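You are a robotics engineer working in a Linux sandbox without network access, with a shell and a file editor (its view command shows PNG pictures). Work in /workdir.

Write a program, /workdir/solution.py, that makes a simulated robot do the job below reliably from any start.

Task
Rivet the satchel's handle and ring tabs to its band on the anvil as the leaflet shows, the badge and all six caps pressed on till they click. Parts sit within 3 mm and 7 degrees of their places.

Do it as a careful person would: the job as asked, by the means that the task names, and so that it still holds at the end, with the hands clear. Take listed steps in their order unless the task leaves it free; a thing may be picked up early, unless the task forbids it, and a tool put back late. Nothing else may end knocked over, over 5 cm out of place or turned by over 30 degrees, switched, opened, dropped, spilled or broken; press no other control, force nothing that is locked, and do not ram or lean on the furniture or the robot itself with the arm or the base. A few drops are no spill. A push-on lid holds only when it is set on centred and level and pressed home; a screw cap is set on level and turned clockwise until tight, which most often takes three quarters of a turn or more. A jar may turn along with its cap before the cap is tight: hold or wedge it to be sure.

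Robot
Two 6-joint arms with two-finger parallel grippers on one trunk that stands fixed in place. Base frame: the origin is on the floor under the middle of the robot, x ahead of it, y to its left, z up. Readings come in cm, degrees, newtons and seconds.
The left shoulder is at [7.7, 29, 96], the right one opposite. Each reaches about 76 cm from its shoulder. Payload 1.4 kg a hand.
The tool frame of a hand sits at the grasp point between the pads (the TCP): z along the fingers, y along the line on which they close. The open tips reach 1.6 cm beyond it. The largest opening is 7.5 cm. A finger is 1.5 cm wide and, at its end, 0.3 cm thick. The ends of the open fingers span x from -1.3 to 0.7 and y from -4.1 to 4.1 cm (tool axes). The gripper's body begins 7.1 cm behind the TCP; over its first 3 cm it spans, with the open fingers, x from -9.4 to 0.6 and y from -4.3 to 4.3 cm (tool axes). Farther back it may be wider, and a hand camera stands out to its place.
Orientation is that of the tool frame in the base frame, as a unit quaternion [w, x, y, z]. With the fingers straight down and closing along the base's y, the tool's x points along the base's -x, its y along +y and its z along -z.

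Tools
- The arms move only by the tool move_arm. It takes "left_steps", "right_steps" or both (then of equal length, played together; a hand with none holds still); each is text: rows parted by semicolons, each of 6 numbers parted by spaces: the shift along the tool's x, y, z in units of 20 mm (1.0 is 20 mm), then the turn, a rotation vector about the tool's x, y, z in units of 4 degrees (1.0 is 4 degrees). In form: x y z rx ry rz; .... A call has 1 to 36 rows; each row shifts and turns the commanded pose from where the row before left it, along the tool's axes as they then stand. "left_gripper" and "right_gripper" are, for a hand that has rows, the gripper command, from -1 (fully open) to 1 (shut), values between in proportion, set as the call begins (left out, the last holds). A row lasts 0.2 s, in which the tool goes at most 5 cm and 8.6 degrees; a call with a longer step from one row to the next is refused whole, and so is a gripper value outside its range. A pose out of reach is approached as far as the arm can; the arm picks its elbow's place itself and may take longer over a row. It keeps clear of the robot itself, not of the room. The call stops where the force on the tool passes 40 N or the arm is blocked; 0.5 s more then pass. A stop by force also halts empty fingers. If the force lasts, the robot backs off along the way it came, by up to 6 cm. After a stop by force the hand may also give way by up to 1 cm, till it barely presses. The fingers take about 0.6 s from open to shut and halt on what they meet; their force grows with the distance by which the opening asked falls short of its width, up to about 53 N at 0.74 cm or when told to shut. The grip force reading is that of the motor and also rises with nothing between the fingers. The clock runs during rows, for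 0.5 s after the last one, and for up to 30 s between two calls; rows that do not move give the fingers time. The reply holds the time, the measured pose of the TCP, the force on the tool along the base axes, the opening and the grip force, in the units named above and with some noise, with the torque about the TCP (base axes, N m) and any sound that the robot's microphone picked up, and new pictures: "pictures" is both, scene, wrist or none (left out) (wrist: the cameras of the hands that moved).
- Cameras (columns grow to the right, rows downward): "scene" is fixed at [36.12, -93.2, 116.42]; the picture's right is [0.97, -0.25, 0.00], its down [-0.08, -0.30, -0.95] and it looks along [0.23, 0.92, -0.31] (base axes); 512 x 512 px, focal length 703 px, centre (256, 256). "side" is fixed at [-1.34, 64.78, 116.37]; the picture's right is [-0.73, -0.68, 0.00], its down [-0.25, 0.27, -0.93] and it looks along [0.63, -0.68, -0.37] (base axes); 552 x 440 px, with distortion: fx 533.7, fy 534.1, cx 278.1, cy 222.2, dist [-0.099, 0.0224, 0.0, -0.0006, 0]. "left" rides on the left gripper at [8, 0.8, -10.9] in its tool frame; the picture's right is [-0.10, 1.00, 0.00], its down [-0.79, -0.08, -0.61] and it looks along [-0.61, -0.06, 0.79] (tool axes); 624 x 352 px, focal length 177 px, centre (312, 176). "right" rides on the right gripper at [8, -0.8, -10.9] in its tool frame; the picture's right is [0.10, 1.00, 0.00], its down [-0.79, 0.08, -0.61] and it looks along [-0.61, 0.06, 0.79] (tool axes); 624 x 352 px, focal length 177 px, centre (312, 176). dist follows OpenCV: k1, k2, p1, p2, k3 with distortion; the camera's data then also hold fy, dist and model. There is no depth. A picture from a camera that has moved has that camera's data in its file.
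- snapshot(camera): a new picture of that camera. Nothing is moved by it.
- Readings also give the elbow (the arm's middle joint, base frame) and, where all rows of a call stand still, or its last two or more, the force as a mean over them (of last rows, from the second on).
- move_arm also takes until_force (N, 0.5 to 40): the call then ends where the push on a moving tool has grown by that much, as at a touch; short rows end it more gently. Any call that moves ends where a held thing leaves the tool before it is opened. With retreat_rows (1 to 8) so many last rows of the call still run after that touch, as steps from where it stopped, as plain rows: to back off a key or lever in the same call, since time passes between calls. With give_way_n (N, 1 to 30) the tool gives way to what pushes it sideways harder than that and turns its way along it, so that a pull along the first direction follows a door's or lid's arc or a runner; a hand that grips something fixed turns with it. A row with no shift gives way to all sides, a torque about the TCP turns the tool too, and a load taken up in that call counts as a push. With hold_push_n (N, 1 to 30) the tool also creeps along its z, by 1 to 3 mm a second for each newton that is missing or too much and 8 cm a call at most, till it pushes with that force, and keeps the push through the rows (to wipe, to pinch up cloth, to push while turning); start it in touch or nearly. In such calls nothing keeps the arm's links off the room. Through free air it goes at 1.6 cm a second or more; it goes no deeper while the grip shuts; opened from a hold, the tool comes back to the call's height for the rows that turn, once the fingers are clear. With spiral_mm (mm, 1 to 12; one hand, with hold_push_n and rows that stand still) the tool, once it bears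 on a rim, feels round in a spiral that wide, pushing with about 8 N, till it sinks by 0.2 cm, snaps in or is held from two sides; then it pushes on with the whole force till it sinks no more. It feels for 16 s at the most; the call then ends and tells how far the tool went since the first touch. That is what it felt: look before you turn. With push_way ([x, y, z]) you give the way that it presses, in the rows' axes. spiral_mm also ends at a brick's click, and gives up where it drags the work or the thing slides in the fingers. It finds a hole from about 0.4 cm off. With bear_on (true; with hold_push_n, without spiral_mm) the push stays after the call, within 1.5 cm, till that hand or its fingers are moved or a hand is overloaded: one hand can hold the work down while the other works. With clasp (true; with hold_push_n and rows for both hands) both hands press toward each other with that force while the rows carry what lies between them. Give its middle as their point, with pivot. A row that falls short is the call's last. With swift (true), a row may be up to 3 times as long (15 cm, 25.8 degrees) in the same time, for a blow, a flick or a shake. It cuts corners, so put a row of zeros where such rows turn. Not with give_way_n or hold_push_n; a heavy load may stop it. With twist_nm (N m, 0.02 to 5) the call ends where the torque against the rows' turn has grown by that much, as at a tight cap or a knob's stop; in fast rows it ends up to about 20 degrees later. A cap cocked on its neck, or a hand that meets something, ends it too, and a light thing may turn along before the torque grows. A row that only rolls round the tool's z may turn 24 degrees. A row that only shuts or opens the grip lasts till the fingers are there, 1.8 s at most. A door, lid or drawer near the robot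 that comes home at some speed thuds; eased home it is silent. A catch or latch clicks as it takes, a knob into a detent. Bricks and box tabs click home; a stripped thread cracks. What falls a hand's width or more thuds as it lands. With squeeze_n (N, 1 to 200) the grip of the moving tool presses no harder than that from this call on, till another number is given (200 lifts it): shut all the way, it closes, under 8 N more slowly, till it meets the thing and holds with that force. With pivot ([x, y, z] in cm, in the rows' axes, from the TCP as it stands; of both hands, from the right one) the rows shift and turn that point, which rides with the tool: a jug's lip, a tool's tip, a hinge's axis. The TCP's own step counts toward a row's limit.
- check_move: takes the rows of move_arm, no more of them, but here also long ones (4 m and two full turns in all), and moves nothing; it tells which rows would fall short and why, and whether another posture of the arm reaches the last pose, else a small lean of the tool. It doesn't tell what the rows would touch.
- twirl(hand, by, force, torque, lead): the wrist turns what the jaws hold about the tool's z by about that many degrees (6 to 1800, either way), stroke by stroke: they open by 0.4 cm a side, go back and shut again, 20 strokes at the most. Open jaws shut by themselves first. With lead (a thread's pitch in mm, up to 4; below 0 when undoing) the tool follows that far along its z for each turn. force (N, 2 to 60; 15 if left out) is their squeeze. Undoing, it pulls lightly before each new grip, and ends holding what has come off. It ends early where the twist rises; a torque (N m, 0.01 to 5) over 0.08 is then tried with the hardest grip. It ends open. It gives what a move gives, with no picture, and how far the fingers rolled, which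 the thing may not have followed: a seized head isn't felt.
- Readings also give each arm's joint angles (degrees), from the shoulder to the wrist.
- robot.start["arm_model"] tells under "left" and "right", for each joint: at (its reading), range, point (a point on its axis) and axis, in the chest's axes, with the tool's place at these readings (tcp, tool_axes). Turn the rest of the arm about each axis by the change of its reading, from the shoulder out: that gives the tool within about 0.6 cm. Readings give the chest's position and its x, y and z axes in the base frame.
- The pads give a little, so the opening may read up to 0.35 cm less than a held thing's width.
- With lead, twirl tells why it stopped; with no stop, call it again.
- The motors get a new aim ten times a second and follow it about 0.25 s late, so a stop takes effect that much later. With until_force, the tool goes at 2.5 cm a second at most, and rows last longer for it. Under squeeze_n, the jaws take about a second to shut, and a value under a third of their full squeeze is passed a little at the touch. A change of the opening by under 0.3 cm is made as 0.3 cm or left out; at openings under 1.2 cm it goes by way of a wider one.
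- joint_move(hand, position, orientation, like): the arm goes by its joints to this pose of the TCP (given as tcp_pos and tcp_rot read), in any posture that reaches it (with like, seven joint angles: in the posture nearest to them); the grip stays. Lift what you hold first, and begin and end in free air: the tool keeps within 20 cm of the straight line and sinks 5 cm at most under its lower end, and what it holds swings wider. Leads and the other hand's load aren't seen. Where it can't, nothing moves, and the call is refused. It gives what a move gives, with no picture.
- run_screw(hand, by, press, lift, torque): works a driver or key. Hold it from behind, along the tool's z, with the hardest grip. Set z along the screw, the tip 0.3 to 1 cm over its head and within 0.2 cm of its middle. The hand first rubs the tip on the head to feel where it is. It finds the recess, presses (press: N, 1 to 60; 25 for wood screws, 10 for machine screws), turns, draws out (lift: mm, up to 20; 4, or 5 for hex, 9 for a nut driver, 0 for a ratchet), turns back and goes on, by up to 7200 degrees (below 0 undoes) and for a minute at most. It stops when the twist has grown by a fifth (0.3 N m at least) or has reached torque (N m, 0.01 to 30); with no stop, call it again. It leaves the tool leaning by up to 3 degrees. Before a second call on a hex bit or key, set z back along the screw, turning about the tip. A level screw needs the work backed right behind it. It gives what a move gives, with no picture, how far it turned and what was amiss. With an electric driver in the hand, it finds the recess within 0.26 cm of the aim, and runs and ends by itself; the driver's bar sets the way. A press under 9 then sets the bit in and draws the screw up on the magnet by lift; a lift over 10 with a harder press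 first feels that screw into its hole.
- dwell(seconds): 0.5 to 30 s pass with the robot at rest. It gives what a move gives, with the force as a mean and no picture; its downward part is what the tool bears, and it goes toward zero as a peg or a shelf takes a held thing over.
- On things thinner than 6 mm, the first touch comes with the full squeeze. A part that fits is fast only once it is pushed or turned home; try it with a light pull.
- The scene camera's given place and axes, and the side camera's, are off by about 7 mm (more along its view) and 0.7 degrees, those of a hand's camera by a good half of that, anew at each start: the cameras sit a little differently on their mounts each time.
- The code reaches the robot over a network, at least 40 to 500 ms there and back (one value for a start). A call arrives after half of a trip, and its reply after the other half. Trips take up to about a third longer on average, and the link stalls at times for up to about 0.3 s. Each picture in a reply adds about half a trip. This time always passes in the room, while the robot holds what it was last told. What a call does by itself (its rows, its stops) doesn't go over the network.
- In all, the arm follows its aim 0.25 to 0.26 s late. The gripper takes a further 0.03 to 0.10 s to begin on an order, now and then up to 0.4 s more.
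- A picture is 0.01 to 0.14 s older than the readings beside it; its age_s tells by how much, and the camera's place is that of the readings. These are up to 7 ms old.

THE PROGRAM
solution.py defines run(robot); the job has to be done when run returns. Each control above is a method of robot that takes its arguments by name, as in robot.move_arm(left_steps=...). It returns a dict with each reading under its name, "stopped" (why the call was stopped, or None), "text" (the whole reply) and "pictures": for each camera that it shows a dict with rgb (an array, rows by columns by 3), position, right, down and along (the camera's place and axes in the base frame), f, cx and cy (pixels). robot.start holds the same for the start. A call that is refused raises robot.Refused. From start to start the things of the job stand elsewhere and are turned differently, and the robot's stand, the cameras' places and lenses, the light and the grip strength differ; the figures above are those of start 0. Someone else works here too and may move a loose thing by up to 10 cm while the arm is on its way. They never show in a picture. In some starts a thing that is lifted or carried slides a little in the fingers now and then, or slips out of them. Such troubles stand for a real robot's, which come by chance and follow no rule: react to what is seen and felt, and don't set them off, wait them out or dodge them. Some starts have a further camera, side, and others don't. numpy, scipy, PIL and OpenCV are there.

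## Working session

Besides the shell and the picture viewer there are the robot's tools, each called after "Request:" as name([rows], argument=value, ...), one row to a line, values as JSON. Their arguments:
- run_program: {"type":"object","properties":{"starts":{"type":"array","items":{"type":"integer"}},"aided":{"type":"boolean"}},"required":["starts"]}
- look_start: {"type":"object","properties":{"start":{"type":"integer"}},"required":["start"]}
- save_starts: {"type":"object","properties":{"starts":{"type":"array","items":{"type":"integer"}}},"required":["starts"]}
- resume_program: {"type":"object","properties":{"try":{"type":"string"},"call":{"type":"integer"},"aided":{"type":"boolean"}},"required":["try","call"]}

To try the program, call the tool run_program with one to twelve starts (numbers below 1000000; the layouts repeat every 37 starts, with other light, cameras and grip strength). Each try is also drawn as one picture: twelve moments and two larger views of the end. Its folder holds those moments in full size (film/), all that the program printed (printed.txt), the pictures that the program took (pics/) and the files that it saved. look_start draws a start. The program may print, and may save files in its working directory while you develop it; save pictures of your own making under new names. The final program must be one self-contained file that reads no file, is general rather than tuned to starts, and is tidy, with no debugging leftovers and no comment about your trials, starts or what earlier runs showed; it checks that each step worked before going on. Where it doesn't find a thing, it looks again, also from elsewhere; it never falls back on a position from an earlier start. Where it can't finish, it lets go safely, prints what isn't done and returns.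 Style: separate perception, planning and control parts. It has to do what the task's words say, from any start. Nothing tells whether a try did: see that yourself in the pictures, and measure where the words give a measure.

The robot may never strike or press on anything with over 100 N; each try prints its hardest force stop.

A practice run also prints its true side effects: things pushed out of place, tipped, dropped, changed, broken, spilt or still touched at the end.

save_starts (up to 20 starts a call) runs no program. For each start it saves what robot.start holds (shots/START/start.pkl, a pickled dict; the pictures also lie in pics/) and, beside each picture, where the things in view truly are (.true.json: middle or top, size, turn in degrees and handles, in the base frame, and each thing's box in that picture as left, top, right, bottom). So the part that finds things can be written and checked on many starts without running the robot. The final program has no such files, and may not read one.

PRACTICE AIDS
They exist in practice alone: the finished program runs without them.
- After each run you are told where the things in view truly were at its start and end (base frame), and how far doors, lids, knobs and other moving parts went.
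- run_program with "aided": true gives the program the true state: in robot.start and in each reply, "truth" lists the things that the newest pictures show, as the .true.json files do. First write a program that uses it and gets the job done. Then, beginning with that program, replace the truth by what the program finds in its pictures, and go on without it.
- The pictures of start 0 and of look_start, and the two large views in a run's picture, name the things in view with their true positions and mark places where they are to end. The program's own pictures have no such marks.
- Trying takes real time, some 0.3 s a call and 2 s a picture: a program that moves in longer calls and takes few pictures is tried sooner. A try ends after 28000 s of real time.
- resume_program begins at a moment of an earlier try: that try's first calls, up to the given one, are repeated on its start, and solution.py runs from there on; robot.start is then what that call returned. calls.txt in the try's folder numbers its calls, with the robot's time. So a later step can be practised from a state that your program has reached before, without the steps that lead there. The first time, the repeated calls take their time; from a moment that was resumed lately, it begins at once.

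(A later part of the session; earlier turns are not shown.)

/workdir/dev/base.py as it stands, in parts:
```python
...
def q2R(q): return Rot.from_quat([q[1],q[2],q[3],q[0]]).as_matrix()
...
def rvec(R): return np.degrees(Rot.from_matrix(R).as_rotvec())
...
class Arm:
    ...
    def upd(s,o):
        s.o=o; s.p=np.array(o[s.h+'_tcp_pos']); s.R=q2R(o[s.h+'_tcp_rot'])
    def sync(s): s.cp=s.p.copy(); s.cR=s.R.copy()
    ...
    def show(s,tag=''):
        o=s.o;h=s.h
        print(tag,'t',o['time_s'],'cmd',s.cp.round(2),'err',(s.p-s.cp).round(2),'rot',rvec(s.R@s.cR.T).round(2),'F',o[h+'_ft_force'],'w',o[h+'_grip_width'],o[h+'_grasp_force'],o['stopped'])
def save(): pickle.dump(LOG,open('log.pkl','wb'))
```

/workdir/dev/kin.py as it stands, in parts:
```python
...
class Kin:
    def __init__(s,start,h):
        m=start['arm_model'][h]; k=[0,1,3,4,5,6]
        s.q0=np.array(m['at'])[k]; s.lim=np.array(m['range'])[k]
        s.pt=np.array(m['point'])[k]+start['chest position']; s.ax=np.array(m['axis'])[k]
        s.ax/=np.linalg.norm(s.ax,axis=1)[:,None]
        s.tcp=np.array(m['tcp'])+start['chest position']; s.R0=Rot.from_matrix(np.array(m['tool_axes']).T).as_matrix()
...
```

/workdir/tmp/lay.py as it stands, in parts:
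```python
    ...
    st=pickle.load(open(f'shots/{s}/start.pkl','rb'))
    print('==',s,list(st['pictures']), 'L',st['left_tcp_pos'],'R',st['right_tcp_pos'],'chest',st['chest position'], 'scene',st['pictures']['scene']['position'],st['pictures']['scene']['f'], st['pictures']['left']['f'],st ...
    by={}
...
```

View /workdir/tmp/a.png

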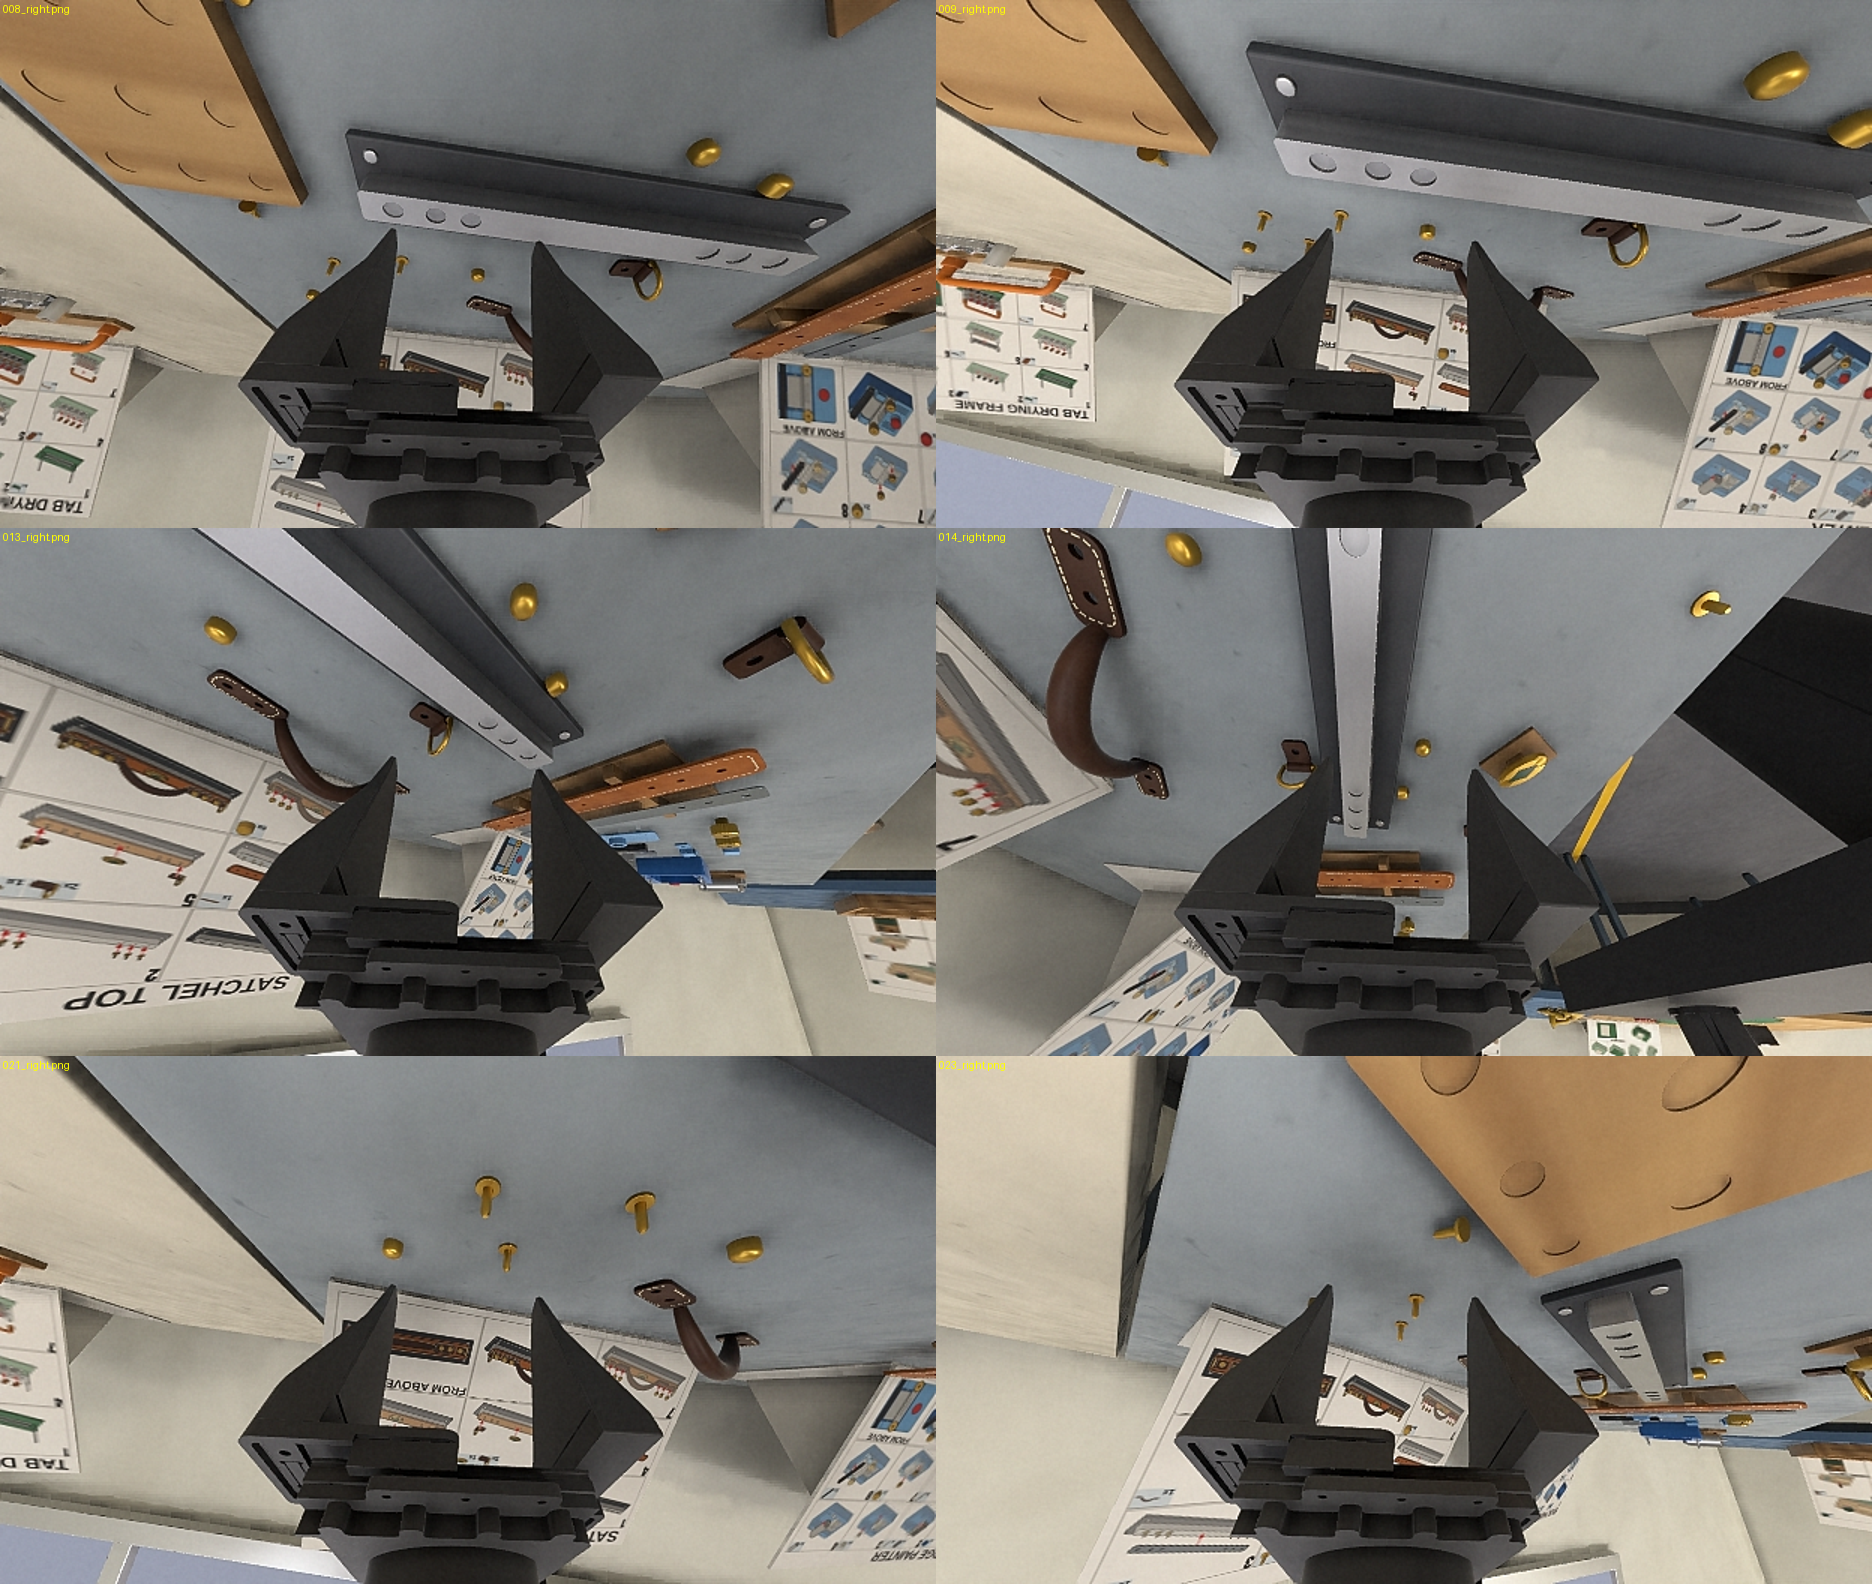

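View /workdir/tmp/b.png

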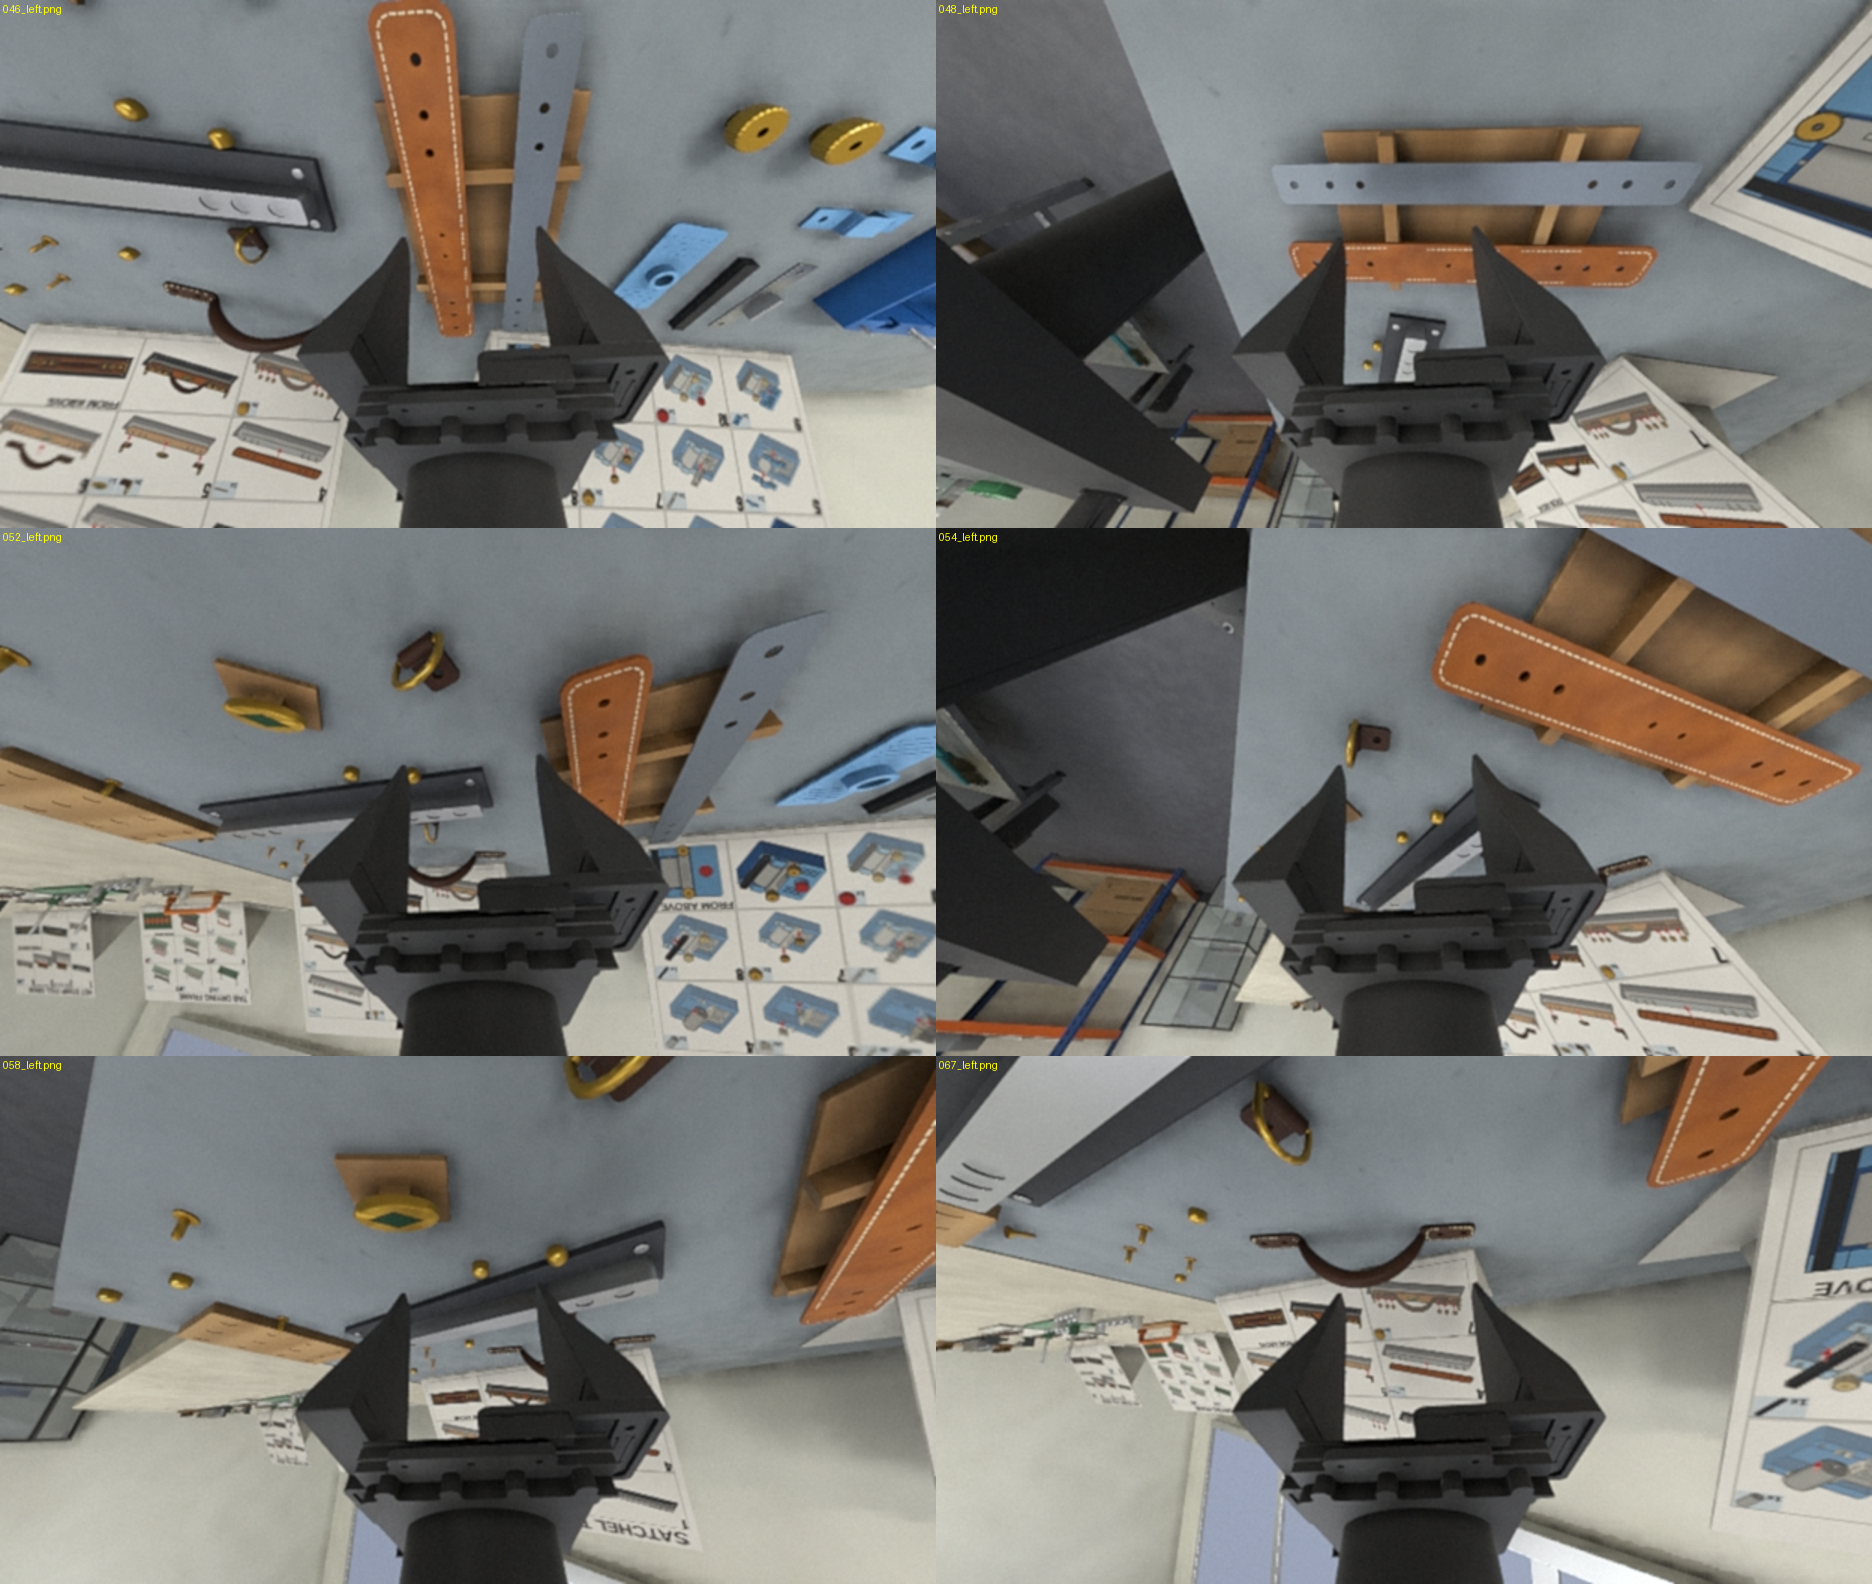

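```bash
cd /workdir; cat > dev/sfm.py <<'E'
import sys; sys.path.insert(0,'/workdir/dev')
from base import *
import cv2, scipy.sparse as sp
from scipy.sparse.linalg import spsolve
def load(run):
    V=[]
    for e in pickle.load(open(run+'/log.pkl','rb')):
        o=e['o']
        for h,c in o['pictures'].items():
            if h in('left','right'):
                V.append(dict(h=h,rgb=c['rgb'],f=c['f'],c=np.array([c['cx'],c['cy']]),t=np.array(c['position']),R=Rot.from_matrix(np.array([c['right'],c['down'],c['along']]).T).as_matrix(),q=np.array(o[h+'_joint angles'])[[0,1,3,4,5,6]],p=np.array(o[h+'_tcp_pos']),Rt=q2R(o[h+'_tcp_rot']),w=o[h+'_grip_width']))
    return V
def feats(v,sift):
    g=cv2.cvtColor(v['rgb'],cv2.COLOR_RGB2GRAY)
    m=np.full(g.shape,255,np.uint8)
    cv2.fillPoly(m,[np.array([[250,140],[285,140],[285,235],[345,235],[345,140],[380,140],[465,235],[440,352],[180,352],[145,250]])],0)
    k,d=sift.detectAndCompute(g,m)
    d=np.sqrt(d/(d.sum(1,keepdims=True)+1e-6)).astype(np.float32)
    v['kp']=np.array([p.pt for p in k])+0.5; v['d']=d; v['n']=(v['kp']-v['c'])/v['f']; v['sz']=np.array([p.size for p in k])
def match(V):
    sift=cv2.SIFT_create(contrastThreshold=0.015,enable_precise_upscale=True)
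    for v in V: feats(v,sift)
    M=[]
    for i,a in enumerate(V):
        for j in range(i):
            b=V[j]
            S=a['d']@b['d'].T; k=S.argmax(1); best=S[np.arange(len(k)),k]; back=S.argmax(0); S[np.arange(len(k)),k]=0
            ok=(np.sqrt(2-2*best+1e-6)<0.8*np.sqrt(2-2*S.max(1)+1e-6))&(back[k]==np.arange(len(k)))
            ia=np.nonzero(ok)[0]; ib=k[ok]
            ra=np.c_[a['n'][ia],np.ones(len(ia))]@a['R'].T; rb=np.c_[b['n'][ib],np.ones(len(ia))]@b['R'].T
            if len(ia)<20: continue
            E,m=cv2.findEssentialMat(a['n'][ia],b['n'][ib],np.eye(3),cv2.USAC_ACCURATE,0.999,0.8/177)
            if E is None or E.shape!=(3,3): continue
            m=m.ravel()>0
            if m.sum()<18: continue
            R1,R2,_=cv2.decomposeEssentialMat(E); Rr=b['R'].T@a['R']
            if min(np.linalg.norm(rvec(x@Rr.T)) for x in(R1,R2))>10: continue
            M.append((i,j,ia[m],ib[m]))
    return M
def tracks(V,M):
    par={}
    def f(x):
        while par.setdefault(x,x)!=x: par[x]=par[par[x]]; x=par[x]
        return x
    for i,j,ia,ib in M:
        for a,b in zip(ia,ib): par[f((i,a))]=f((j,b))
    T={}
    for x in list(par): T.setdefault(f(x),[]).append(x)
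    out=[]
    for t in T.values():
        cs=[c for c,_ in t]; t=[x for x in t if cs.count(x[0])==1]
        if len(t)>=3: out.append(t)
    ci=np.array([c for t in out for c,_ in t]); pi=np.array([k for k,t in enumerate(out) for _ in t]); uv=np.array([V[c]['n'][a] for t in out for c,a in t])
    return ci,pi,uv
def triang(Rs,ts,ci,pi,uv,n,w=None):
    r=np.einsum('nij,nj->ni',Rs[ci],np.c_[uv,np.ones(len(uv))]); r/=np.linalg.norm(r,axis=1)[:,None]
    P=np.eye(3)-r[:,:,None]*r[:,None,:]
    A=np.zeros((n,3,3));b=np.zeros((n,3)); np.add.at(A,pi,P); np.add.at(b,pi,np.einsum('nij,nj->ni',P,ts[ci]))
    return np.linalg.solve(A+1e-9*np.eye(3),b[...,None])[...,0]
def ba(V,Rs,ts,X,ci,pi,uv,scales,prior=(2.,np.radians(6)),fixed=None):
    nc=len(Rs);n=len(X); R0=np.array([v['R'] for v in V]);t0=np.array([v['t'] for v in V])
    for sc in scales:
        d=X[pi]-ts[ci]; c=np.einsum('nji,nj->ni',Rs[ci],d); z=np.maximum(c[:,2],1)
        r=(c[:,:2]/z[:,None]-uv)*177; e=np.linalg.norm(r,axis=1); w=1/(1+(e/sc)**2)/sc**2*4*(c[:,2]>3)
        Jc=np.zeros((len(r),2,3)); Jc[:,0,0]=Jc[:,1,1]=177/z; Jc[:,:,2]=-177*c[:,:2]/z[:,None]**2
        JX=np.einsum('nak,njk->naj',Jc,Rs[ci]); JC=np.concatenate([-JX,np.cross(JX,d[:,None,:])],2)
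        U=np.zeros((nc,6,6));Vv=np.zeros((n,3,3));gc=np.zeros((nc,6));gx=np.zeros((n,3))
        np.add.at(U,ci,np.einsum('n,nai,naj->nij',w,JC,JC)); np.add.at(Vv,pi,np.einsum('n,nai,naj->nij',w,JX,JX))
        np.add.at(gc,ci,np.einsum('n,nai,na->ni',w,JC,r)); np.add.at(gx,pi,np.einsum('n,nai,na->ni',w,JX,r))
        pw=np.repeat(1/np.array(prior)**2,3); U+=np.diag(pw); gc+=pw*np.c_[ts-t0,Rot.from_matrix(Rs@R0.transpose(0,2,1)).as_rotvec()]
        Vv+=np.eye(3)*(1e-4+1e-3*np.einsum('nii->n',Vv)[:,None,None]*.01)
        Vi=np.linalg.inv(Vv); Wb=np.einsum('n,nai,naj->nij',w,JC,JX)
        W=np.zeros((nc,6,n,3)); W[ci,:,pi,:]=Wb
        Y=np.einsum('cinj,njk->cink',W,Vi).reshape(nc*6,-1); W=W.reshape(nc*6,-1)
        S=-Y@W.T
        for k in range(nc): S[6*k:6*k+6,6*k:6*k+6]+=U[k]
        dc=-np.linalg.solve(S,gc.ravel()-Y@gx.ravel()); dx=-np.einsum('nij,nj->ni',Vi,gx+(W.T@dc).reshape(-1,3)); dc=dc.reshape(-1,6)
        ts=ts+dc[:,:3]; Rs=Rot.from_rotvec(dc[:,3:]).as_matrix()@Rs; X=X+dx
    print('median px',np.median(e),'inl',np.mean(e<1),len(e))
    return Rs,ts,X,e
def solve(run):
    V=load(run); M=match(V); ci,pi,uv=tracks(V,M); print(len(V),len(M),pi.max()+1,len(ci))
    Rs=np.array([v['R'] for v in V]);ts=np.array([v['t'] for v in V])
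    for scs in ([20]*4+[8]*4+[3]*4,[3]*4+[1]*6,[1]*4+[.5]*12):
        X=triang(Rs,ts,ci,pi,uv,pi.max()+1); Rs,ts,X,e=ba(V,Rs,ts,X,ci,pi,uv,scs)
    for k,v in enumerate(V):
        v['R1']=Rs[k];v['t1']=ts[k]; v['cnt']=int(((ci==k)&(e<1)).sum()); del v['d']
    pickle.dump((V,X,ci,pi,uv,e),open(run+'/sfm.pkl','wb'))
    return V
if __name__=='__main__':
    V=solve(sys.argv[1])
    for k,v in enumerate(V):
        p=v['t1']+v['R1']@v['R'].T@(v['p']-v['t'])
        print(k,v['h'],v['cnt'],v['q'],'dcam',(v['t1']-v['t']).round(2),'dtcp',(p-v['p']).round(2),'rot',rvec(v['R1']@v['R'].T).round(2))
E
time python3 dev/sfm.py runs/005_start0
```

```text
54 150 1277 5473
median px 0.2890424380562602 inl 0.8890919057189841 5473
median px 0.2492028813696327 inl 0.8942079298373835 5473
median px 0.20692711082988113 inl 0.8830623058651562 5473
0 right 110 [14.3 28.5 82.  69.2 89.7 14.4] dcam [-0.51  0.16 -1.  ] dtcp [-0.11 -0.07 -0.71] rot [-2.02 -2.2   1.05]
1 right 20 [30.4 39.6 73.8 66.6 90.1  0.5] dcam [ 0.02  0.01 -1.07] dtcp [ 0.51 -0.2  -0.85] rot [-1.78 -3.02  1.08]
2 right 66 [28.5 55.9 49.3 74.7 89.8 48.4] dcam [-0.3  -0.13 -1.17] dtcp [ 0.25 -0.34 -0.71] rot [-1.98 -2.74  1.09]
3 right 140 [25.9 57.6 49.8 63.6 94.2 25.6] dcam [-0.16  0.03 -0.68] dtcp [ 0.2  -0.2  -0.31] rot [-2.27 -2.29  0.75]
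4 right 129 [24.8 57.8 58.9 49.8 96.2 24. ] dcam [-0.05 -0.07 -0.47] dtcp [ 0.25 -0.3  -0.1 ] rot [-2.31 -2.12  0.58]
5 right 136 [ 25.2  51.4  74.2  27.5 101.9  22.5] dcam [ 0.1  -0.35 -0.28] dtcp [ 0.27 -0.63  0.09] rot [-2.59 -1.83 -0.17]
6 right 17 [24.  55.6 65.8 28.2 87.2 -5.1] dcam [ 0.09  0.06 -0.33] dtcp [ 0.36 -0.24 -0.16] rot [-2.69 -2.64 -0.29]
7 right 47 [32.7 59.2 55.1 40.3 91.   2.1] dcam [ 0.17 -0.33 -0.35] dtcp [ 0.46 -0.57 -0.14] rot [-2.3  -2.69  0.04]
8 right 15 [37.  59.3 54.6 36.5 88.5 -2.6] dcam [ 0.26 -0.32 -0.31] dtcp [ 0.57 -0.57 -0.18] rot [-2.3  -2.9  -0.24]
9 right 0 [ 36.1  75.5  19.1  79.2  81.9 -53.4] dcam [0. 0. 0.] dtcp [ 0. -0.  0.] rot [0. 0. 0.]
10 right 1 [ 40.6  65.8  41.6  63.4  86.5 -19. ] dcam [ 0.25 -0.16  0.34] dtcp [ 0.59 -0.27  0.39] rot [-0.47 -1.68 -0.44]
11 right 31 [ 42.4  52.   73.3  27.1 100.7  19.5] dcam [ 0.38 -0.35 -0.56] dtcp [ 0.63 -0.63 -0.28] rot [-2.57 -2.47 -0.16]
12 right 112 [16.5 61.4 52.4 46.7 95.7 15.7] dcam [-0.14 -0.29 -0.24] dtcp [ 0.07 -0.55  0.08] rot [-2.44 -1.71  0.22]
13 right 74 [10.9 59.8 61.4 30.1 95.7  9.6] dcam [-0.19 -0.17 -0.09] dtcp [-0.06 -0.43  0.19] rot [-2.46 -1.37 -0.09]
14 right 62 [ 9.5 63.8 54.9 25.2 89.8 -0.4] dcam [-0.24 -0.    0.11] dtcp [-0.12 -0.28  0.29] rot [-2.56 -1.38 -0.45]
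15 right 76 [ 6.7 63.9 52.6 44.  92.2  6.1] dcam [-0.2   0.12 -0.18] dtcp [-0.03 -0.09  0.06] rot [-2.39 -1.34  0.47]
16 right 0 [  3.6  57.   68.3  30.1  72.6 -32.7] dcam [0. 0. 0.] dtcp [0. 0. 0.] rot [0. 0. 0.]
17 right 134 [ 19.2  41.7  70.7  34.6 100.9  15.7] dcam [-0.22 -0.17 -0.29] dtcp [-0.1  -0.44  0.03] rot [-2.58 -1.58 -0.34]
18 right 94 [17.3 37.8 80.4 12.8 95.8  4.9] dcam [-0.3   0.01  0.02] dtcp [-0.22 -0.29  0.22] rot [-2.62 -1.4  -1.1 ]
19 right 74 [22.5 26.5 87.2 11.6 96.1  4.3] dcam [-0.19 -0.14 -0.05] dtcp [-0.1  -0.45  0.14] rot [-2.58 -1.64 -1.47]
20 right 16 [11.3 42.6 63.2 67.8 97.8 50.8] dcam [-0.4  -0.91 -0.95] dtcp [ 0.06 -0.88 -0.55] rot [-1.49 -1.72  1.82]
21 right 0 [  1.5  26.8 104.5  49.1  90.3  61.4] dcam [0. 0. 0.] dtcp [0. 0. 0.] rot [0. 0. 0.]
22 right 38 [ 13.5  27.7 113.4  39.1  89.9  13.5] dcam [-0.11  0.1  -0.88] dtcp [ 0.29 -0.13 -0.59] rot [-1.87 -2.21  0.81]
23 right 0 [ 31.1  31.4 107.3  41.1  89.9 -28.9] dcam [0. 0. 0.] dtcp [0. 0. 0.] rot [0. 0. 0.]
24 right 0 [ 34.6  28.  113.5  39.   90.1 -65.3] dcam [0. 0. 0.] dtcp [ 0. -0.  0.] rot [0. 0. 0.]
25 right 11 [ 17.5  22.9 100.3  71.6  85.7  16.6] dcam [-0.42  0.09 -1.31] dtcp [ 0.17 -0.07 -1.07] rot [-1.35 -2.78  1.49]
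26 right 34 [ 28.8  17.4 105.5  67.  107.4  30.2] dcam [-0.06  0.22 -1.27] dtcp [ 0.43  0.11 -0.83] rot [-1.52 -2.43  1.06]
27 right 7 [  9.    6.5 118.6  51.9  70.4   9.3] dcam [-0.59  0.54 -1.75] dtcp [-0.19  0.32 -1.53] rot [-1.76 -2.54  0.6 ]
28 right 54 [-22.5  -1.5 110.4  71.4  89.9 -22.8] dcam [-0.76  0.46 -1.3 ] dtcp [-0.55  0.34 -1.16] rot [-1.43 -1.19  1.07]
29 left 189 [ 7.  25.9 86.2 67.7 89.7  7. ] dcam [ 0.38 -0.52  0.66] dtcp [ 0.1  -0.52  0.46] rot [-1.6   1.6   2.25]
30 left 217 [ 6.6 39.7 77.7 62.5 89.7  6.7] dcam [ 0.59 -0.74  0.94] dtcp [ 0.27 -0.77  0.72] rot [-1.61  1.79  2.03]
31 left 257 [ 6.3 43.2 75.6 51.4 91.   6.4] dcam [ 0.32 -0.83  0.88] dtcp [-0.01 -0.89  0.55] rot [-2.05  2.13  1.62]
32 left 210 [ 6.1 44.7 77.7 47.9 92.6 15.5] dcam [ 0.49 -0.86  0.98] dtcp [ 0.15 -0.95  0.62] rot [-2.15  1.92  1.58]
33 left 187 [ 6.3 45.8 79.8 30.2 96.8 15.1] dcam [ 0.27 -0.76  0.76] dtcp [ 0.02 -0.87  0.3 ] rot [-2.81  1.92  1.08]
34 left 27 [  9.1  47.6  74.2  58.5  89.6 -70.5] dcam [0.47 0.15 0.73] dtcp [ 0.28 -0.01  0.84] rot [-0.92  2.63  2.1 ]
35 left 16 [  2.2  38.5  91.5  45.9  70.8 -77. ] dcam [0.43 0.16 0.28] dtcp [ 0.25 -0.01  0.51] rot [-1.5   3.48  1.38]
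36 left 189 [17.2 38.3 92.  39.7 89.6 -2.5] dcam [ 0.16 -0.27  0.81] dtcp [-0.08 -0.22  0.57] rot [-1.29  2.12  1.68]
37 left 202 [ 25.   30.8 109.7  15.6  96.3  13.7] dcam [0.14 0.03 0.41] dtcp [-0.11  0.08 -0.03] rot [-1.43  2.55  1.14]
38 left 55 [ 25.   36.6  97.3  37.7  84.5 -34.4] dcam [0.15 0.65 0.67] dtcp [-0.08  0.73  0.5 ] rot [-0.37  3.06  1.81]
39 left 79 [ 35.3  44.3  80.9  45.6  85.8 -24.6] dcam [0.05 0.88 0.7 ] dtcp [-0.17  1.06  0.44] rot [0.39 2.93 1.72]
40 left 8 [36.2 37.  96.7 21.8 92.4  5.6] dcam [-0.29  0.78  0.63] dtcp [-0.58  0.84  0.17] rot [-0.64  3.19  0.8 ]
41 left 4 [ 35.4  36.8 102.7   8.   93.    4.4] dcam [-0.48  0.68  0.56] dtcp [-0.79  0.63  0.02] rot [-0.85  3.58  0.15]
42 left 216 [23.7 50.  71.7 38.  91.2  3.6] dcam [-0.09 -0.07  0.71] dtcp [-0.36 -0.01  0.31] rot [-1.17  2.73  1.19]
43 left 208 [ 24.5  48.5  80.2  24.1 101.9  21.6] dcam [-0.01 -0.1   0.55] dtcp [-0.24 -0.09  0.05] rot [-1.72  2.42  0.88]
44 left 209 [24.2 49.9 78.2 18.8 92.6  4. ] dcam [-0.26 -0.04  0.46] dtcp [-0.49 -0.07 -0.02] rot [-1.5   3.03  0.46]
45 left 90 [ 26.5  53.5  59.6  59.9  76.7 -62.4] dcam [0.07 1.   0.5 ] dtcp [-0.1   1.02  0.5 ] rot [0.25 3.26 1.68]
46 left 104 [ 33.4  49.6  70.8  47.8  98.2 -57.3] dcam [0.06 0.94 0.29] dtcp [-0.21  0.98  0.22] rot [-0.11  2.65  1.65]
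47 left 242 [20.4 52.7 64.1 28.4 90.4  0.2] dcam [-0.43 -0.17  0.43] dtcp [-0.65 -0.26 -0.03] rot [-1.8   3.05  0.29]
48 left 190 [19.1 51.8 69.1 14.6 89.6 -0.7] dcam [-0.5  -0.27  0.26] dtcp [-0.66 -0.41 -0.26] rot [-2.02  3.28 -0.26]
49 left 206 [19.2 36.2 75.9 18.6 86.  -3.5] dcam [-0.71 -0.04 -0.23] dtcp [-0.82 -0.15 -0.7 ] rot [-1.94  3.27 -0.36]
50 left 61 [ 25.6  33.   79.3  67.3  89.7 -18.8] dcam [0.01 0.31 0.6 ] dtcp [-0.17  0.43  0.45] rot [-0.37  2.13  2.12]
51 left 57 [ 38.9  11.2 111.   58.1  90.  -50.7] dcam [ 0.29  1.06 -0.06] dtcp [ 0.21  1.18 -0.14] rot [0.77 1.95 2.11]
52 left 27 [  4.5   4.1 119.1  57.1  90.   44.4] dcam [1.43 0.64 1.64] dtcp [0.89 0.4  1.23] rot [-1.78  2.4   0.95]
53 left 85 [  0.3  -1.7 106.6  75.4  90.1   0.4] dcam [ 0.42 -0.59  0.11] dtcp [ 0.2  -0.68 -0.03] rot [-1.93  1.27  2.06]
real	0m32.616s
user	0m59.876s
sys	0m1.042s
```

```bash
cd /workdir; cat > dev/cal.py <<'E'
import sys; sys.path.insert(0,'/workdir/dev')
from sfm import *
def chain(h,q):
    "q (n,6) deg -> tool R, p, axes, points"
    s=1 if h=='right' else -1; n=len(q); q=np.radians(q)
    R=np.tile(np.eye(3),(n,1,1)); p=np.tile([5.98,-30.*s,96.01],(n,1)); A=[];P=[]
    spec=[((0,0,0),(0,0,s),0),((2,0,0),(0,1,0),0),((0,0,26.4),(0,1,0),np.pi/2),((24.5,0,6),(0,1,0),np.pi/2),((0,0,-7.4),(-s,0,0),np.pi/2),((0,0,0),(0,0,-s),0)]
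    for i,(o,a,z) in enumerate(spec):
        p=p+R@np.array(o,float); A.append(R@np.array(a,float)); P.append(p)
        R=R@Rot.from_rotvec(np.outer(q[:,i]-z,a)).as_matrix()
    p=p+R@np.array([-4.4,0,-16.63]); R=R@np.diag([-1.,1,-1])
    return R,p,np.stack(A,1),np.stack(P,1)
def torques(h,q):
    R,p,A,P=chain(h,q)
    W=P[:,4]
    coms=[(1,1.2,(P[:,1]+P[:,2])/2),(2,1.0,(P[:,2]+P[:,3])/2),(3,.45,P[:,3]),(4,.4,W),(5,.7,W+R[:,:,2]*7)]
    T=np.zeros((len(q),6))
    for k,m,c in coms:
        for j in range(k+1): T[:,j]+=np.einsum('ni,ni->n',A[:,j],np.cross(c-P[:,j],[0,0,-9.81*m]))/100
    return T
def poses(V,th,terms):
    Rs=np.zeros((len(V),3,3));ts=np.zeros((len(V),3)); th=th.reshape(2,-1)
    for k,h in enumerate(('left','right')):
        idx=[i for i,v in enumerate(V) if v['h']==h]
        q=np.array([V[i]['q'] for i in idx]); B=np.array([terms(V[i]) for i in idx])
        d=np.einsum('njm,m->nj',B,th[k,6:])
        R0,p0,_,_=chain(h,q); R1,p1,_,_=chain(h,q+d)
        D=R1@R0.transpose(0,2,1)
        Rc=np.array([V[i]['R'] for i in idx]); tc=np.array([V[i]['t'] for i in idx])
        Rs[idx]=D@Rc@Rot.from_rotvec(np.radians(th[k,3:6])).as_matrix()
        ts[idx]=p1+np.einsum('nij,nj->ni',D,tc+Rc@th[k,:3]-p0)
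    return Rs,ts
def kba(V,X,ci,pi,uv,terms,sig,free=(.05,.05),scales=[2]*3+[1]*3+[.5]*8,th=None,known=None):
    nc=len(V);n=len(X); sig=np.tile(np.r_[[.25]*3,[.25]*3,sig],2); m=len(sig)
    if th is None: th=np.zeros(m)
    res=np.zeros((nc,6)); fs=np.repeat([free[0],np.radians(free[1])],3)
    def full(th):
        Rs,ts=poses(V,th,terms); return Rot.from_rotvec(res[:,3:]).as_matrix()@Rs,ts+res[:,:3]
    for it,sc in enumerate(scales):
        Rs,ts=full(th); G=np.zeros((nc*6,m+nc*6)); G[:,m:]=np.eye(nc*6)
        for k in range(m):
            R2,t2=full(th+1e-4*np.eye(m)[k]); G[:,k]=np.c_[t2-ts,Rot.from_matrix(R2@Rs.transpose(0,2,1)).as_rotvec()].ravel()/1e-4
        if it==0: X=triang(Rs,ts,ci,pi,uv,n)
        d=X[pi]-ts[ci]; c=np.einsum('nji,nj->ni',Rs[ci],d); z=np.maximum(c[:,2],1)
        r=(c[:,:2]/z[:,None]-uv)*177; e=np.linalg.norm(r,axis=1); w=1/(1+(e/sc)**2)/sc**2*2*(c[:,2]>3)
        Jc=np.zeros((len(r),2,3)); Jc[:,0,0]=Jc[:,1,1]=177/z; Jc[:,:,2]=-177*c[:,:2]/z[:,None]**2
        JX=np.einsum('nak,njk->naj',Jc,Rs[ci]); JC=np.concatenate([-JX,np.cross(JX,d[:,None,:])],2)
        U=np.zeros((nc,6,6));Vv=np.zeros((n,3,3));gc=np.zeros((nc,6));gx=np.zeros((n,3))
        np.add.at(U,ci,np.einsum('n,nai,naj->nij',w,JC,JC)); np.add.at(Vv,pi,np.einsum('n,nai,naj->nij',w,JX,JX))
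        np.add.at(gc,ci,np.einsum('n,nai,na->ni',w,JC,r)); np.add.at(gx,pi,np.einsum('n,nai,na->ni',w,JX,r))
        Vv+=np.eye(3)*1e-4
        Vi=np.linalg.inv(Vv); Wb=np.einsum('n,nai,naj->nij',w,JC,JX)
        W=np.zeros((nc,6,n,3)); W[ci,:,pi,:]=Wb
        Y=np.einsum('cinj,njk->cink',W,Vi).reshape(nc*6,-1); W=W.reshape(nc*6,-1)
        S=-Y@W.T
        for k in range(nc): S[6*k:6*k+6,6*k:6*k+6]+=U[k]
        pw=1/np.r_[sig,np.tile(fs,nc)]**2
        H=G.T@S@G+np.diag(pw); dp=-np.linalg.solve(H,G.T@(gc.ravel()-Y@gx.ravel())+pw*np.r_[th,res.ravel()])
        dc=G@dp; X=X-np.einsum('nij,nj->ni',Vi,gx+(W.T@dc).reshape(-1,3)); th=th+dp[:m]; res=res+dp[m:].reshape(-1,6)
    cost=np.sum(np.log1p((e/sc)**2))*2
    print('median px %.3f inl %.3f cost %.0f prior %.0f res rms'%(np.median(e),np.mean(e<1),cost,np.sum(pw*np.r_[th,res.ravel()]**2)),res[:,:3].std(0),np.degrees(res[:,3:].std(0)))
    sd=np.sqrt(np.diag(np.linalg.inv(H)))[:m]
    return th,sd,res,full(th),X,e
if __name__=='__main__':
    V,X,ci,pi,uv,e=pickle.load(open(sys.argv[1]+'/sfm.pkl','rb'))
    ok=e<1.5; cnt=np.bincount(pi[ok],minlength=len(X)); ok&=cnt[pi]>=3
    u,pi2=np.unique(pi[ok],return_inverse=True); ci,pi,uv,X=ci[ok],pi2,uv[ok],X[u]
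    L=[e for e in pickle.load(open(sys.argv[1]+'/log.pkl','rb')) if e['o']['pictures']]
    last={}
    for v,e in zip(V,L):
        v['T']=torques(v['h'],v['q'][None])[0]; v['dir']=np.sign(v['q']-last.get(v['h'],v['q'])); last[v['h']]=v['q']
    I=np.eye(6)
    for name,terms,sig in [('offs',lambda v:I,[2]*6),('offs+grav',lambda v:np.c_[I,np.diag(v['T'])],[2]*6+[.3]*3+[1]*3),
        ('offs+grav+dir',lambda v:np.c_[I,np.diag(v['T']),np.diag(v['dir'])],[2]*6+[.3]*3+[1]*3+[.3]*6),
        ('offs+grav+sgnT',lambda v:np.c_[I,np.diag(v['T']),np.diag(np.tanh(v['T']/.05))],[2]*6+[.3]*3+[1]*3+[.3]*6),
        ('offs+grav+gain',lambda v:np.c_[I,np.diag(v['T']),np.diag(np.radians(v['q']-[20,45,75,45,90,0]))],[2]*6+[.3]*3+[1]*3+[1]*6)]:
        print(name)
        th,sd,res,(Rs,ts),X1,e=kba(V,X,ci,pi,uv,terms,sig,scales=[20]*3+[5]*2+[2]*2+[1]*2+[.5]*6)
        print(th.reshape(2,-1).round(2)); print(sd.reshape(2,-1).round(2))
        if name=='offs+grav': pickle.dump((V,Rs,ts,X1,res),open(sys.argv[1]+'/kba.pkl','wb'))
E
time python3 dev/cal.py runs/005_start0
```

```text
offs
median px 0.201 inl 0.958 cost 3523 prior 489 res rms [0.042 0.069 0.038] [0.042 0.068 0.083]
[[-0.19  0.2  -1.05  0.15 -0.32 -0.23 -1.18  0.63  0.18  2.64 -1.76  2.93]
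 [-0.17 -0.01 -0.3  -0.11 -0.06 -0.04  1.44  0.73  0.06 -0.24  1.86 -1.63]]
[[0.06 0.04 0.03 0.05 0.15 0.19 0.08 0.11 0.18 0.17 0.05 0.24]
 [0.07 0.05 0.04 0.06 0.16 0.2  0.07 0.12 0.2  0.18 0.07 0.24]]
offs+grav
median px 0.195 inl 0.960 cost 3384 prior 379 res rms [0.038 0.063 0.031] [0.033 0.046 0.083]
[[-0.11 -0.01 -0.73  0.05 -0.32 -0.28 -1.26 -0.44  0.72  2.84 -1.71  3.05  0.    0.04 -0.03  0.65  1.42  0.  ]
 [-0.13 -0.14  0.09 -0.12  0.05  0.04  1.59 -0.51  0.65  0.04  2.   -1.59  0.    0.06 -0.05  0.49  1.14  0.  ]]
[[0.06 0.05 0.04 0.05 0.15 0.19 0.08 0.2  0.26 0.18 0.05 0.25 0.3  0.01 0.04 0.07 0.31 1.  ]
 [0.07 0.05 0.06 0.06 0.16 0.2  0.08 0.21 0.31 0.19 0.07 0.24 0.3  0.01 0.05 0.09 0.26 1.  ]]
offs+grav+dir
median px 0.194 inl 0.959 cost 3362 prior 217 res rms [0.028 0.043 0.029] [0.032 0.043 0.05 ]
[[-0.1   0.08 -0.72  0.04 -0.34 -0.29 -1.39 -0.19  0.47  2.74 -1.68  3.04  0.    0.03  0.02  0.66  1.68  0.   -0.09  0.02  0.   -0.03  0.   -0.02]
 [-0.1  -0.02  0.18 -0.15  0.12  0.09  1.67 -0.25  0.15  0.14  2.08 -1.61  0.    0.06 -0.02  0.42  1.13  0.   -0.11 -0.03  0.01 -0.   -0.04 -0.03]]
[[0.06 0.05 0.04 0.05 0.15 0.19 0.08 0.21 0.28 0.18 0.05 0.25 0.3  0.01 0.05 0.08 0.37 1.   0.01 0.02 0.02 0.02 0.02 0.01]
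 [0.07 0.05 0.06 0.06 0.16 0.2  0.08 0.21 0.34 0.19 0.08 0.24 0.3  0.01 0.06 0.11 0.31 1.   0.01 0.02 0.02 0.02 0.02 0.01]]
offs+grav+sgnT
median px 0.194 inl 0.961 cost 3370 prior 370 res rms [0.036 0.062 0.029] [0.033 0.045 0.083]
[[-0.11  0.   -0.74  0.04 -0.33 -0.28 -1.27 -0.37  0.51  2.81 -1.68  3.04  0.    0.03  0.02  0.53  0.29  0.    0.   -0.01  0.01  0.1   0.11  0.  ]
 [-0.06 -0.14  0.11 -0.14  0.07  0.04  1.57 -0.37  0.71 -0.04  2.   -1.59  0.    0.04 -0.05  0.28  0.34  0.    0.   -0.01  0.02  0.23  0.08  0.  ]]
[[0.06 0.05 0.04 0.05 0.15 0.19 0.08 0.36 0.41 0.18 0.05 0.25 0.3  0.01 0.05 0.09 0.71 1.   0.3  0.3  0.3  0.05 0.06 0.3 ]
 [0.07 0.05 0.06 0.06 0.16 0.2  0.08 0.36 0.42 0.19 0.07 0.25 0.3  0.01 0.05 0.11 0.56 1.   0.3  0.3  0.3  0.05 0.06 0.3 ]]
offs+grav+gain
median px 0.193 inl 0.960 cost 3348 prior 341 res rms [0.036 0.059 0.03 ] [0.03  0.047 0.077]
[[-0.13  0.03 -0.67  0.04 -0.3  -0.25 -1.46  1.11 -0.06  2.85 -1.74  3.11  0.   -0.11  0.19 -0.11  0.05  0.   -0.24  0.49 -0.53 -0.8  -0.69  0.05]
 [-0.02 -0.06  0.28 -0.11  0.04 -0.    1.85  1.15  0.21 -0.02  1.96 -1.48  0.   -0.07 -0.04  0.67  0.92  0.   -0.58  0.13 -0.51 -0.21 -0.15 -0.33]]
[[0.06 0.05 0.04 0.05 0.15 0.19 0.1  0.63 0.55 0.2  0.05 0.25 0.3  0.06 0.11 0.27 0.89 1.   0.07 0.42 0.15 0.23 0.42 0.04]
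 [0.07 0.06 0.06 0.06 0.16 0.2  0.1  0.55 0.56 0.23 0.08 0.25 0.3  0.05 0.1  0.34 0.87 1.   0.08 0.32 0.16 0.28 0.4  0.07]]
real	0m7.815s
user	0m14.332s
sys	0m0.240s
```

```bash
cd /workdir; cat > dev/rect.py <<'E'
import sys; sys.path.insert(0,'/workdir/dev')
from base import *
import cv2
def getviews(run):
    V,Rs,ts,X,res=pickle.load(open(run+'/kba.pkl','rb'))
    for v,R,t in zip(V,Rs,ts): v['R']=R; v['t']=t
    return V
def proj(v,P):
    c=(np.asarray(P,float)-v['t'])@v['R']; return c[...,:2]/np.maximum(c[...,2:],.1)*v['f']+v['c']-.5
GM=np.zeros((352,624),np.uint8); cv2.fillPoly(GM,[np.array([[250,145],[280,145],[280,235],[345,235],[345,145],[375,145],[460,235],[440,352],[180,352],[145,250]])],1)
def rect(v,o,a,b,ea,eb,res):
    A,B=np.meshgrid(np.arange(ea[0],ea[1],res)+res/2,np.arange(eb[1],eb[0],-res)-res/2)
    uv=proj(v,np.asarray(o)+A[...,None]*np.asarray(a)+B[...,None]*np.asarray(b)).astype(np.float32)
    im=cv2.remap(v['rgb'],uv[...,0],uv[...,1],cv2.INTER_CUBIC); m=cv2.remap(1-GM,uv[...,0],uv[...,1],cv2.INTER_NEAREST)
    return im,m
def grid(im,ea,eb,res,step=1.,lab=''):
    im=im.copy()
    for x in np.arange(np.ceil(ea[0]/step)*step,ea[1],step):
        for y in np.arange(np.ceil(eb[0]/step)*step,eb[1],step):
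            c=(int((x-ea[0])/res),int((eb[1]-y)/res)); cv2.drawMarker(im,c,(255,0,0) if abs(x)+abs(y)<1e-6 else (0,255,255),cv2.MARKER_CROSS,5,1)
    cv2.putText(im,lab,(3,14),0,.5,(255,255,0),1); return im
def best(V,o,n,k,hand=None):
    sc=[]
    for i,v in enumerate(V):
        uv=proj(v,o); d=v['t']-o
        if hand and v['h']!=hand: continue
        if not(8<uv[0]<616 and 8<uv[1]<344) or GM[int(uv[1]),int(uv[0])]: continue
        z=-d@v['R'][:,2]
        sc.append((abs(d@n)/z**3,i))
    return [i for s,i in sorted(sc)[::-1][:k]]
def tile(ims,cols):
    ims=list(ims)+[np.zeros_like(ims[0])]*(-len(ims)%cols)
    return np.vstack([np.hstack(ims[i:i+cols]) for i in range(0,len(ims),cols)])
def out(im,f='tmp/a.png'): cv2.imwrite('/workdir/'+f,im[...,::-1])
E
python3 - <<'E'
import sys; sys.path.insert(0,'dev')
from rect import *
V=getviews('runs/005_start0')
# plane sweep for heights
def sweep(o,ea,eb,zs,k=10,hand=None):
    ids=best(V,np.array(o),np.array([0,0,1.]),k,hand); r=[]
    for z in zs:
        S=[]
        for i in ids:
            im,m=rect(V[i],[o[0],o[1],z],[1,0,0],[0,1,0],ea,eb,.05)
            if m.mean()<.99: continue
            g=cv2.GaussianBlur(im.mean(2),(0,0),1); g=g-cv2.GaussianBlur(g,(0,0),8); S.append(g.ravel()/np.linalg.norm(g))
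        S=np.array(S); r.append(np.linalg.norm(S.mean(0)))
    print(o,len(S),zs[np.argmax(r)],max(r))
sweep([54.5,23.2,76.3],(-2,2),(-1.9,1.9),np.arange(75.5,77,.02))
sweep([45,21.5,76.3],(-3,3),(-1.9,1.9),np.arange(75.5,77,.02))
ims=[]
for i in best(V,np.array([52,1,76.5]),np.array([0,0,1.]),8):
    im,m=rect(V[i],[52,1,76.6],[0,1,0],[-1,0,0],(-18,18),(-4,4),.04); ims.append(grid(im,(-18,18),(-4,4),.04,1,str(i)))
out(tile(ims,2))
E
```

```text
[54.5, 23.2, 76.3] 7 75.9999999999999 0.9287959335165671
[45, 21.5, 76.3] 4 76.13999999999987 0.9402300548499554
```

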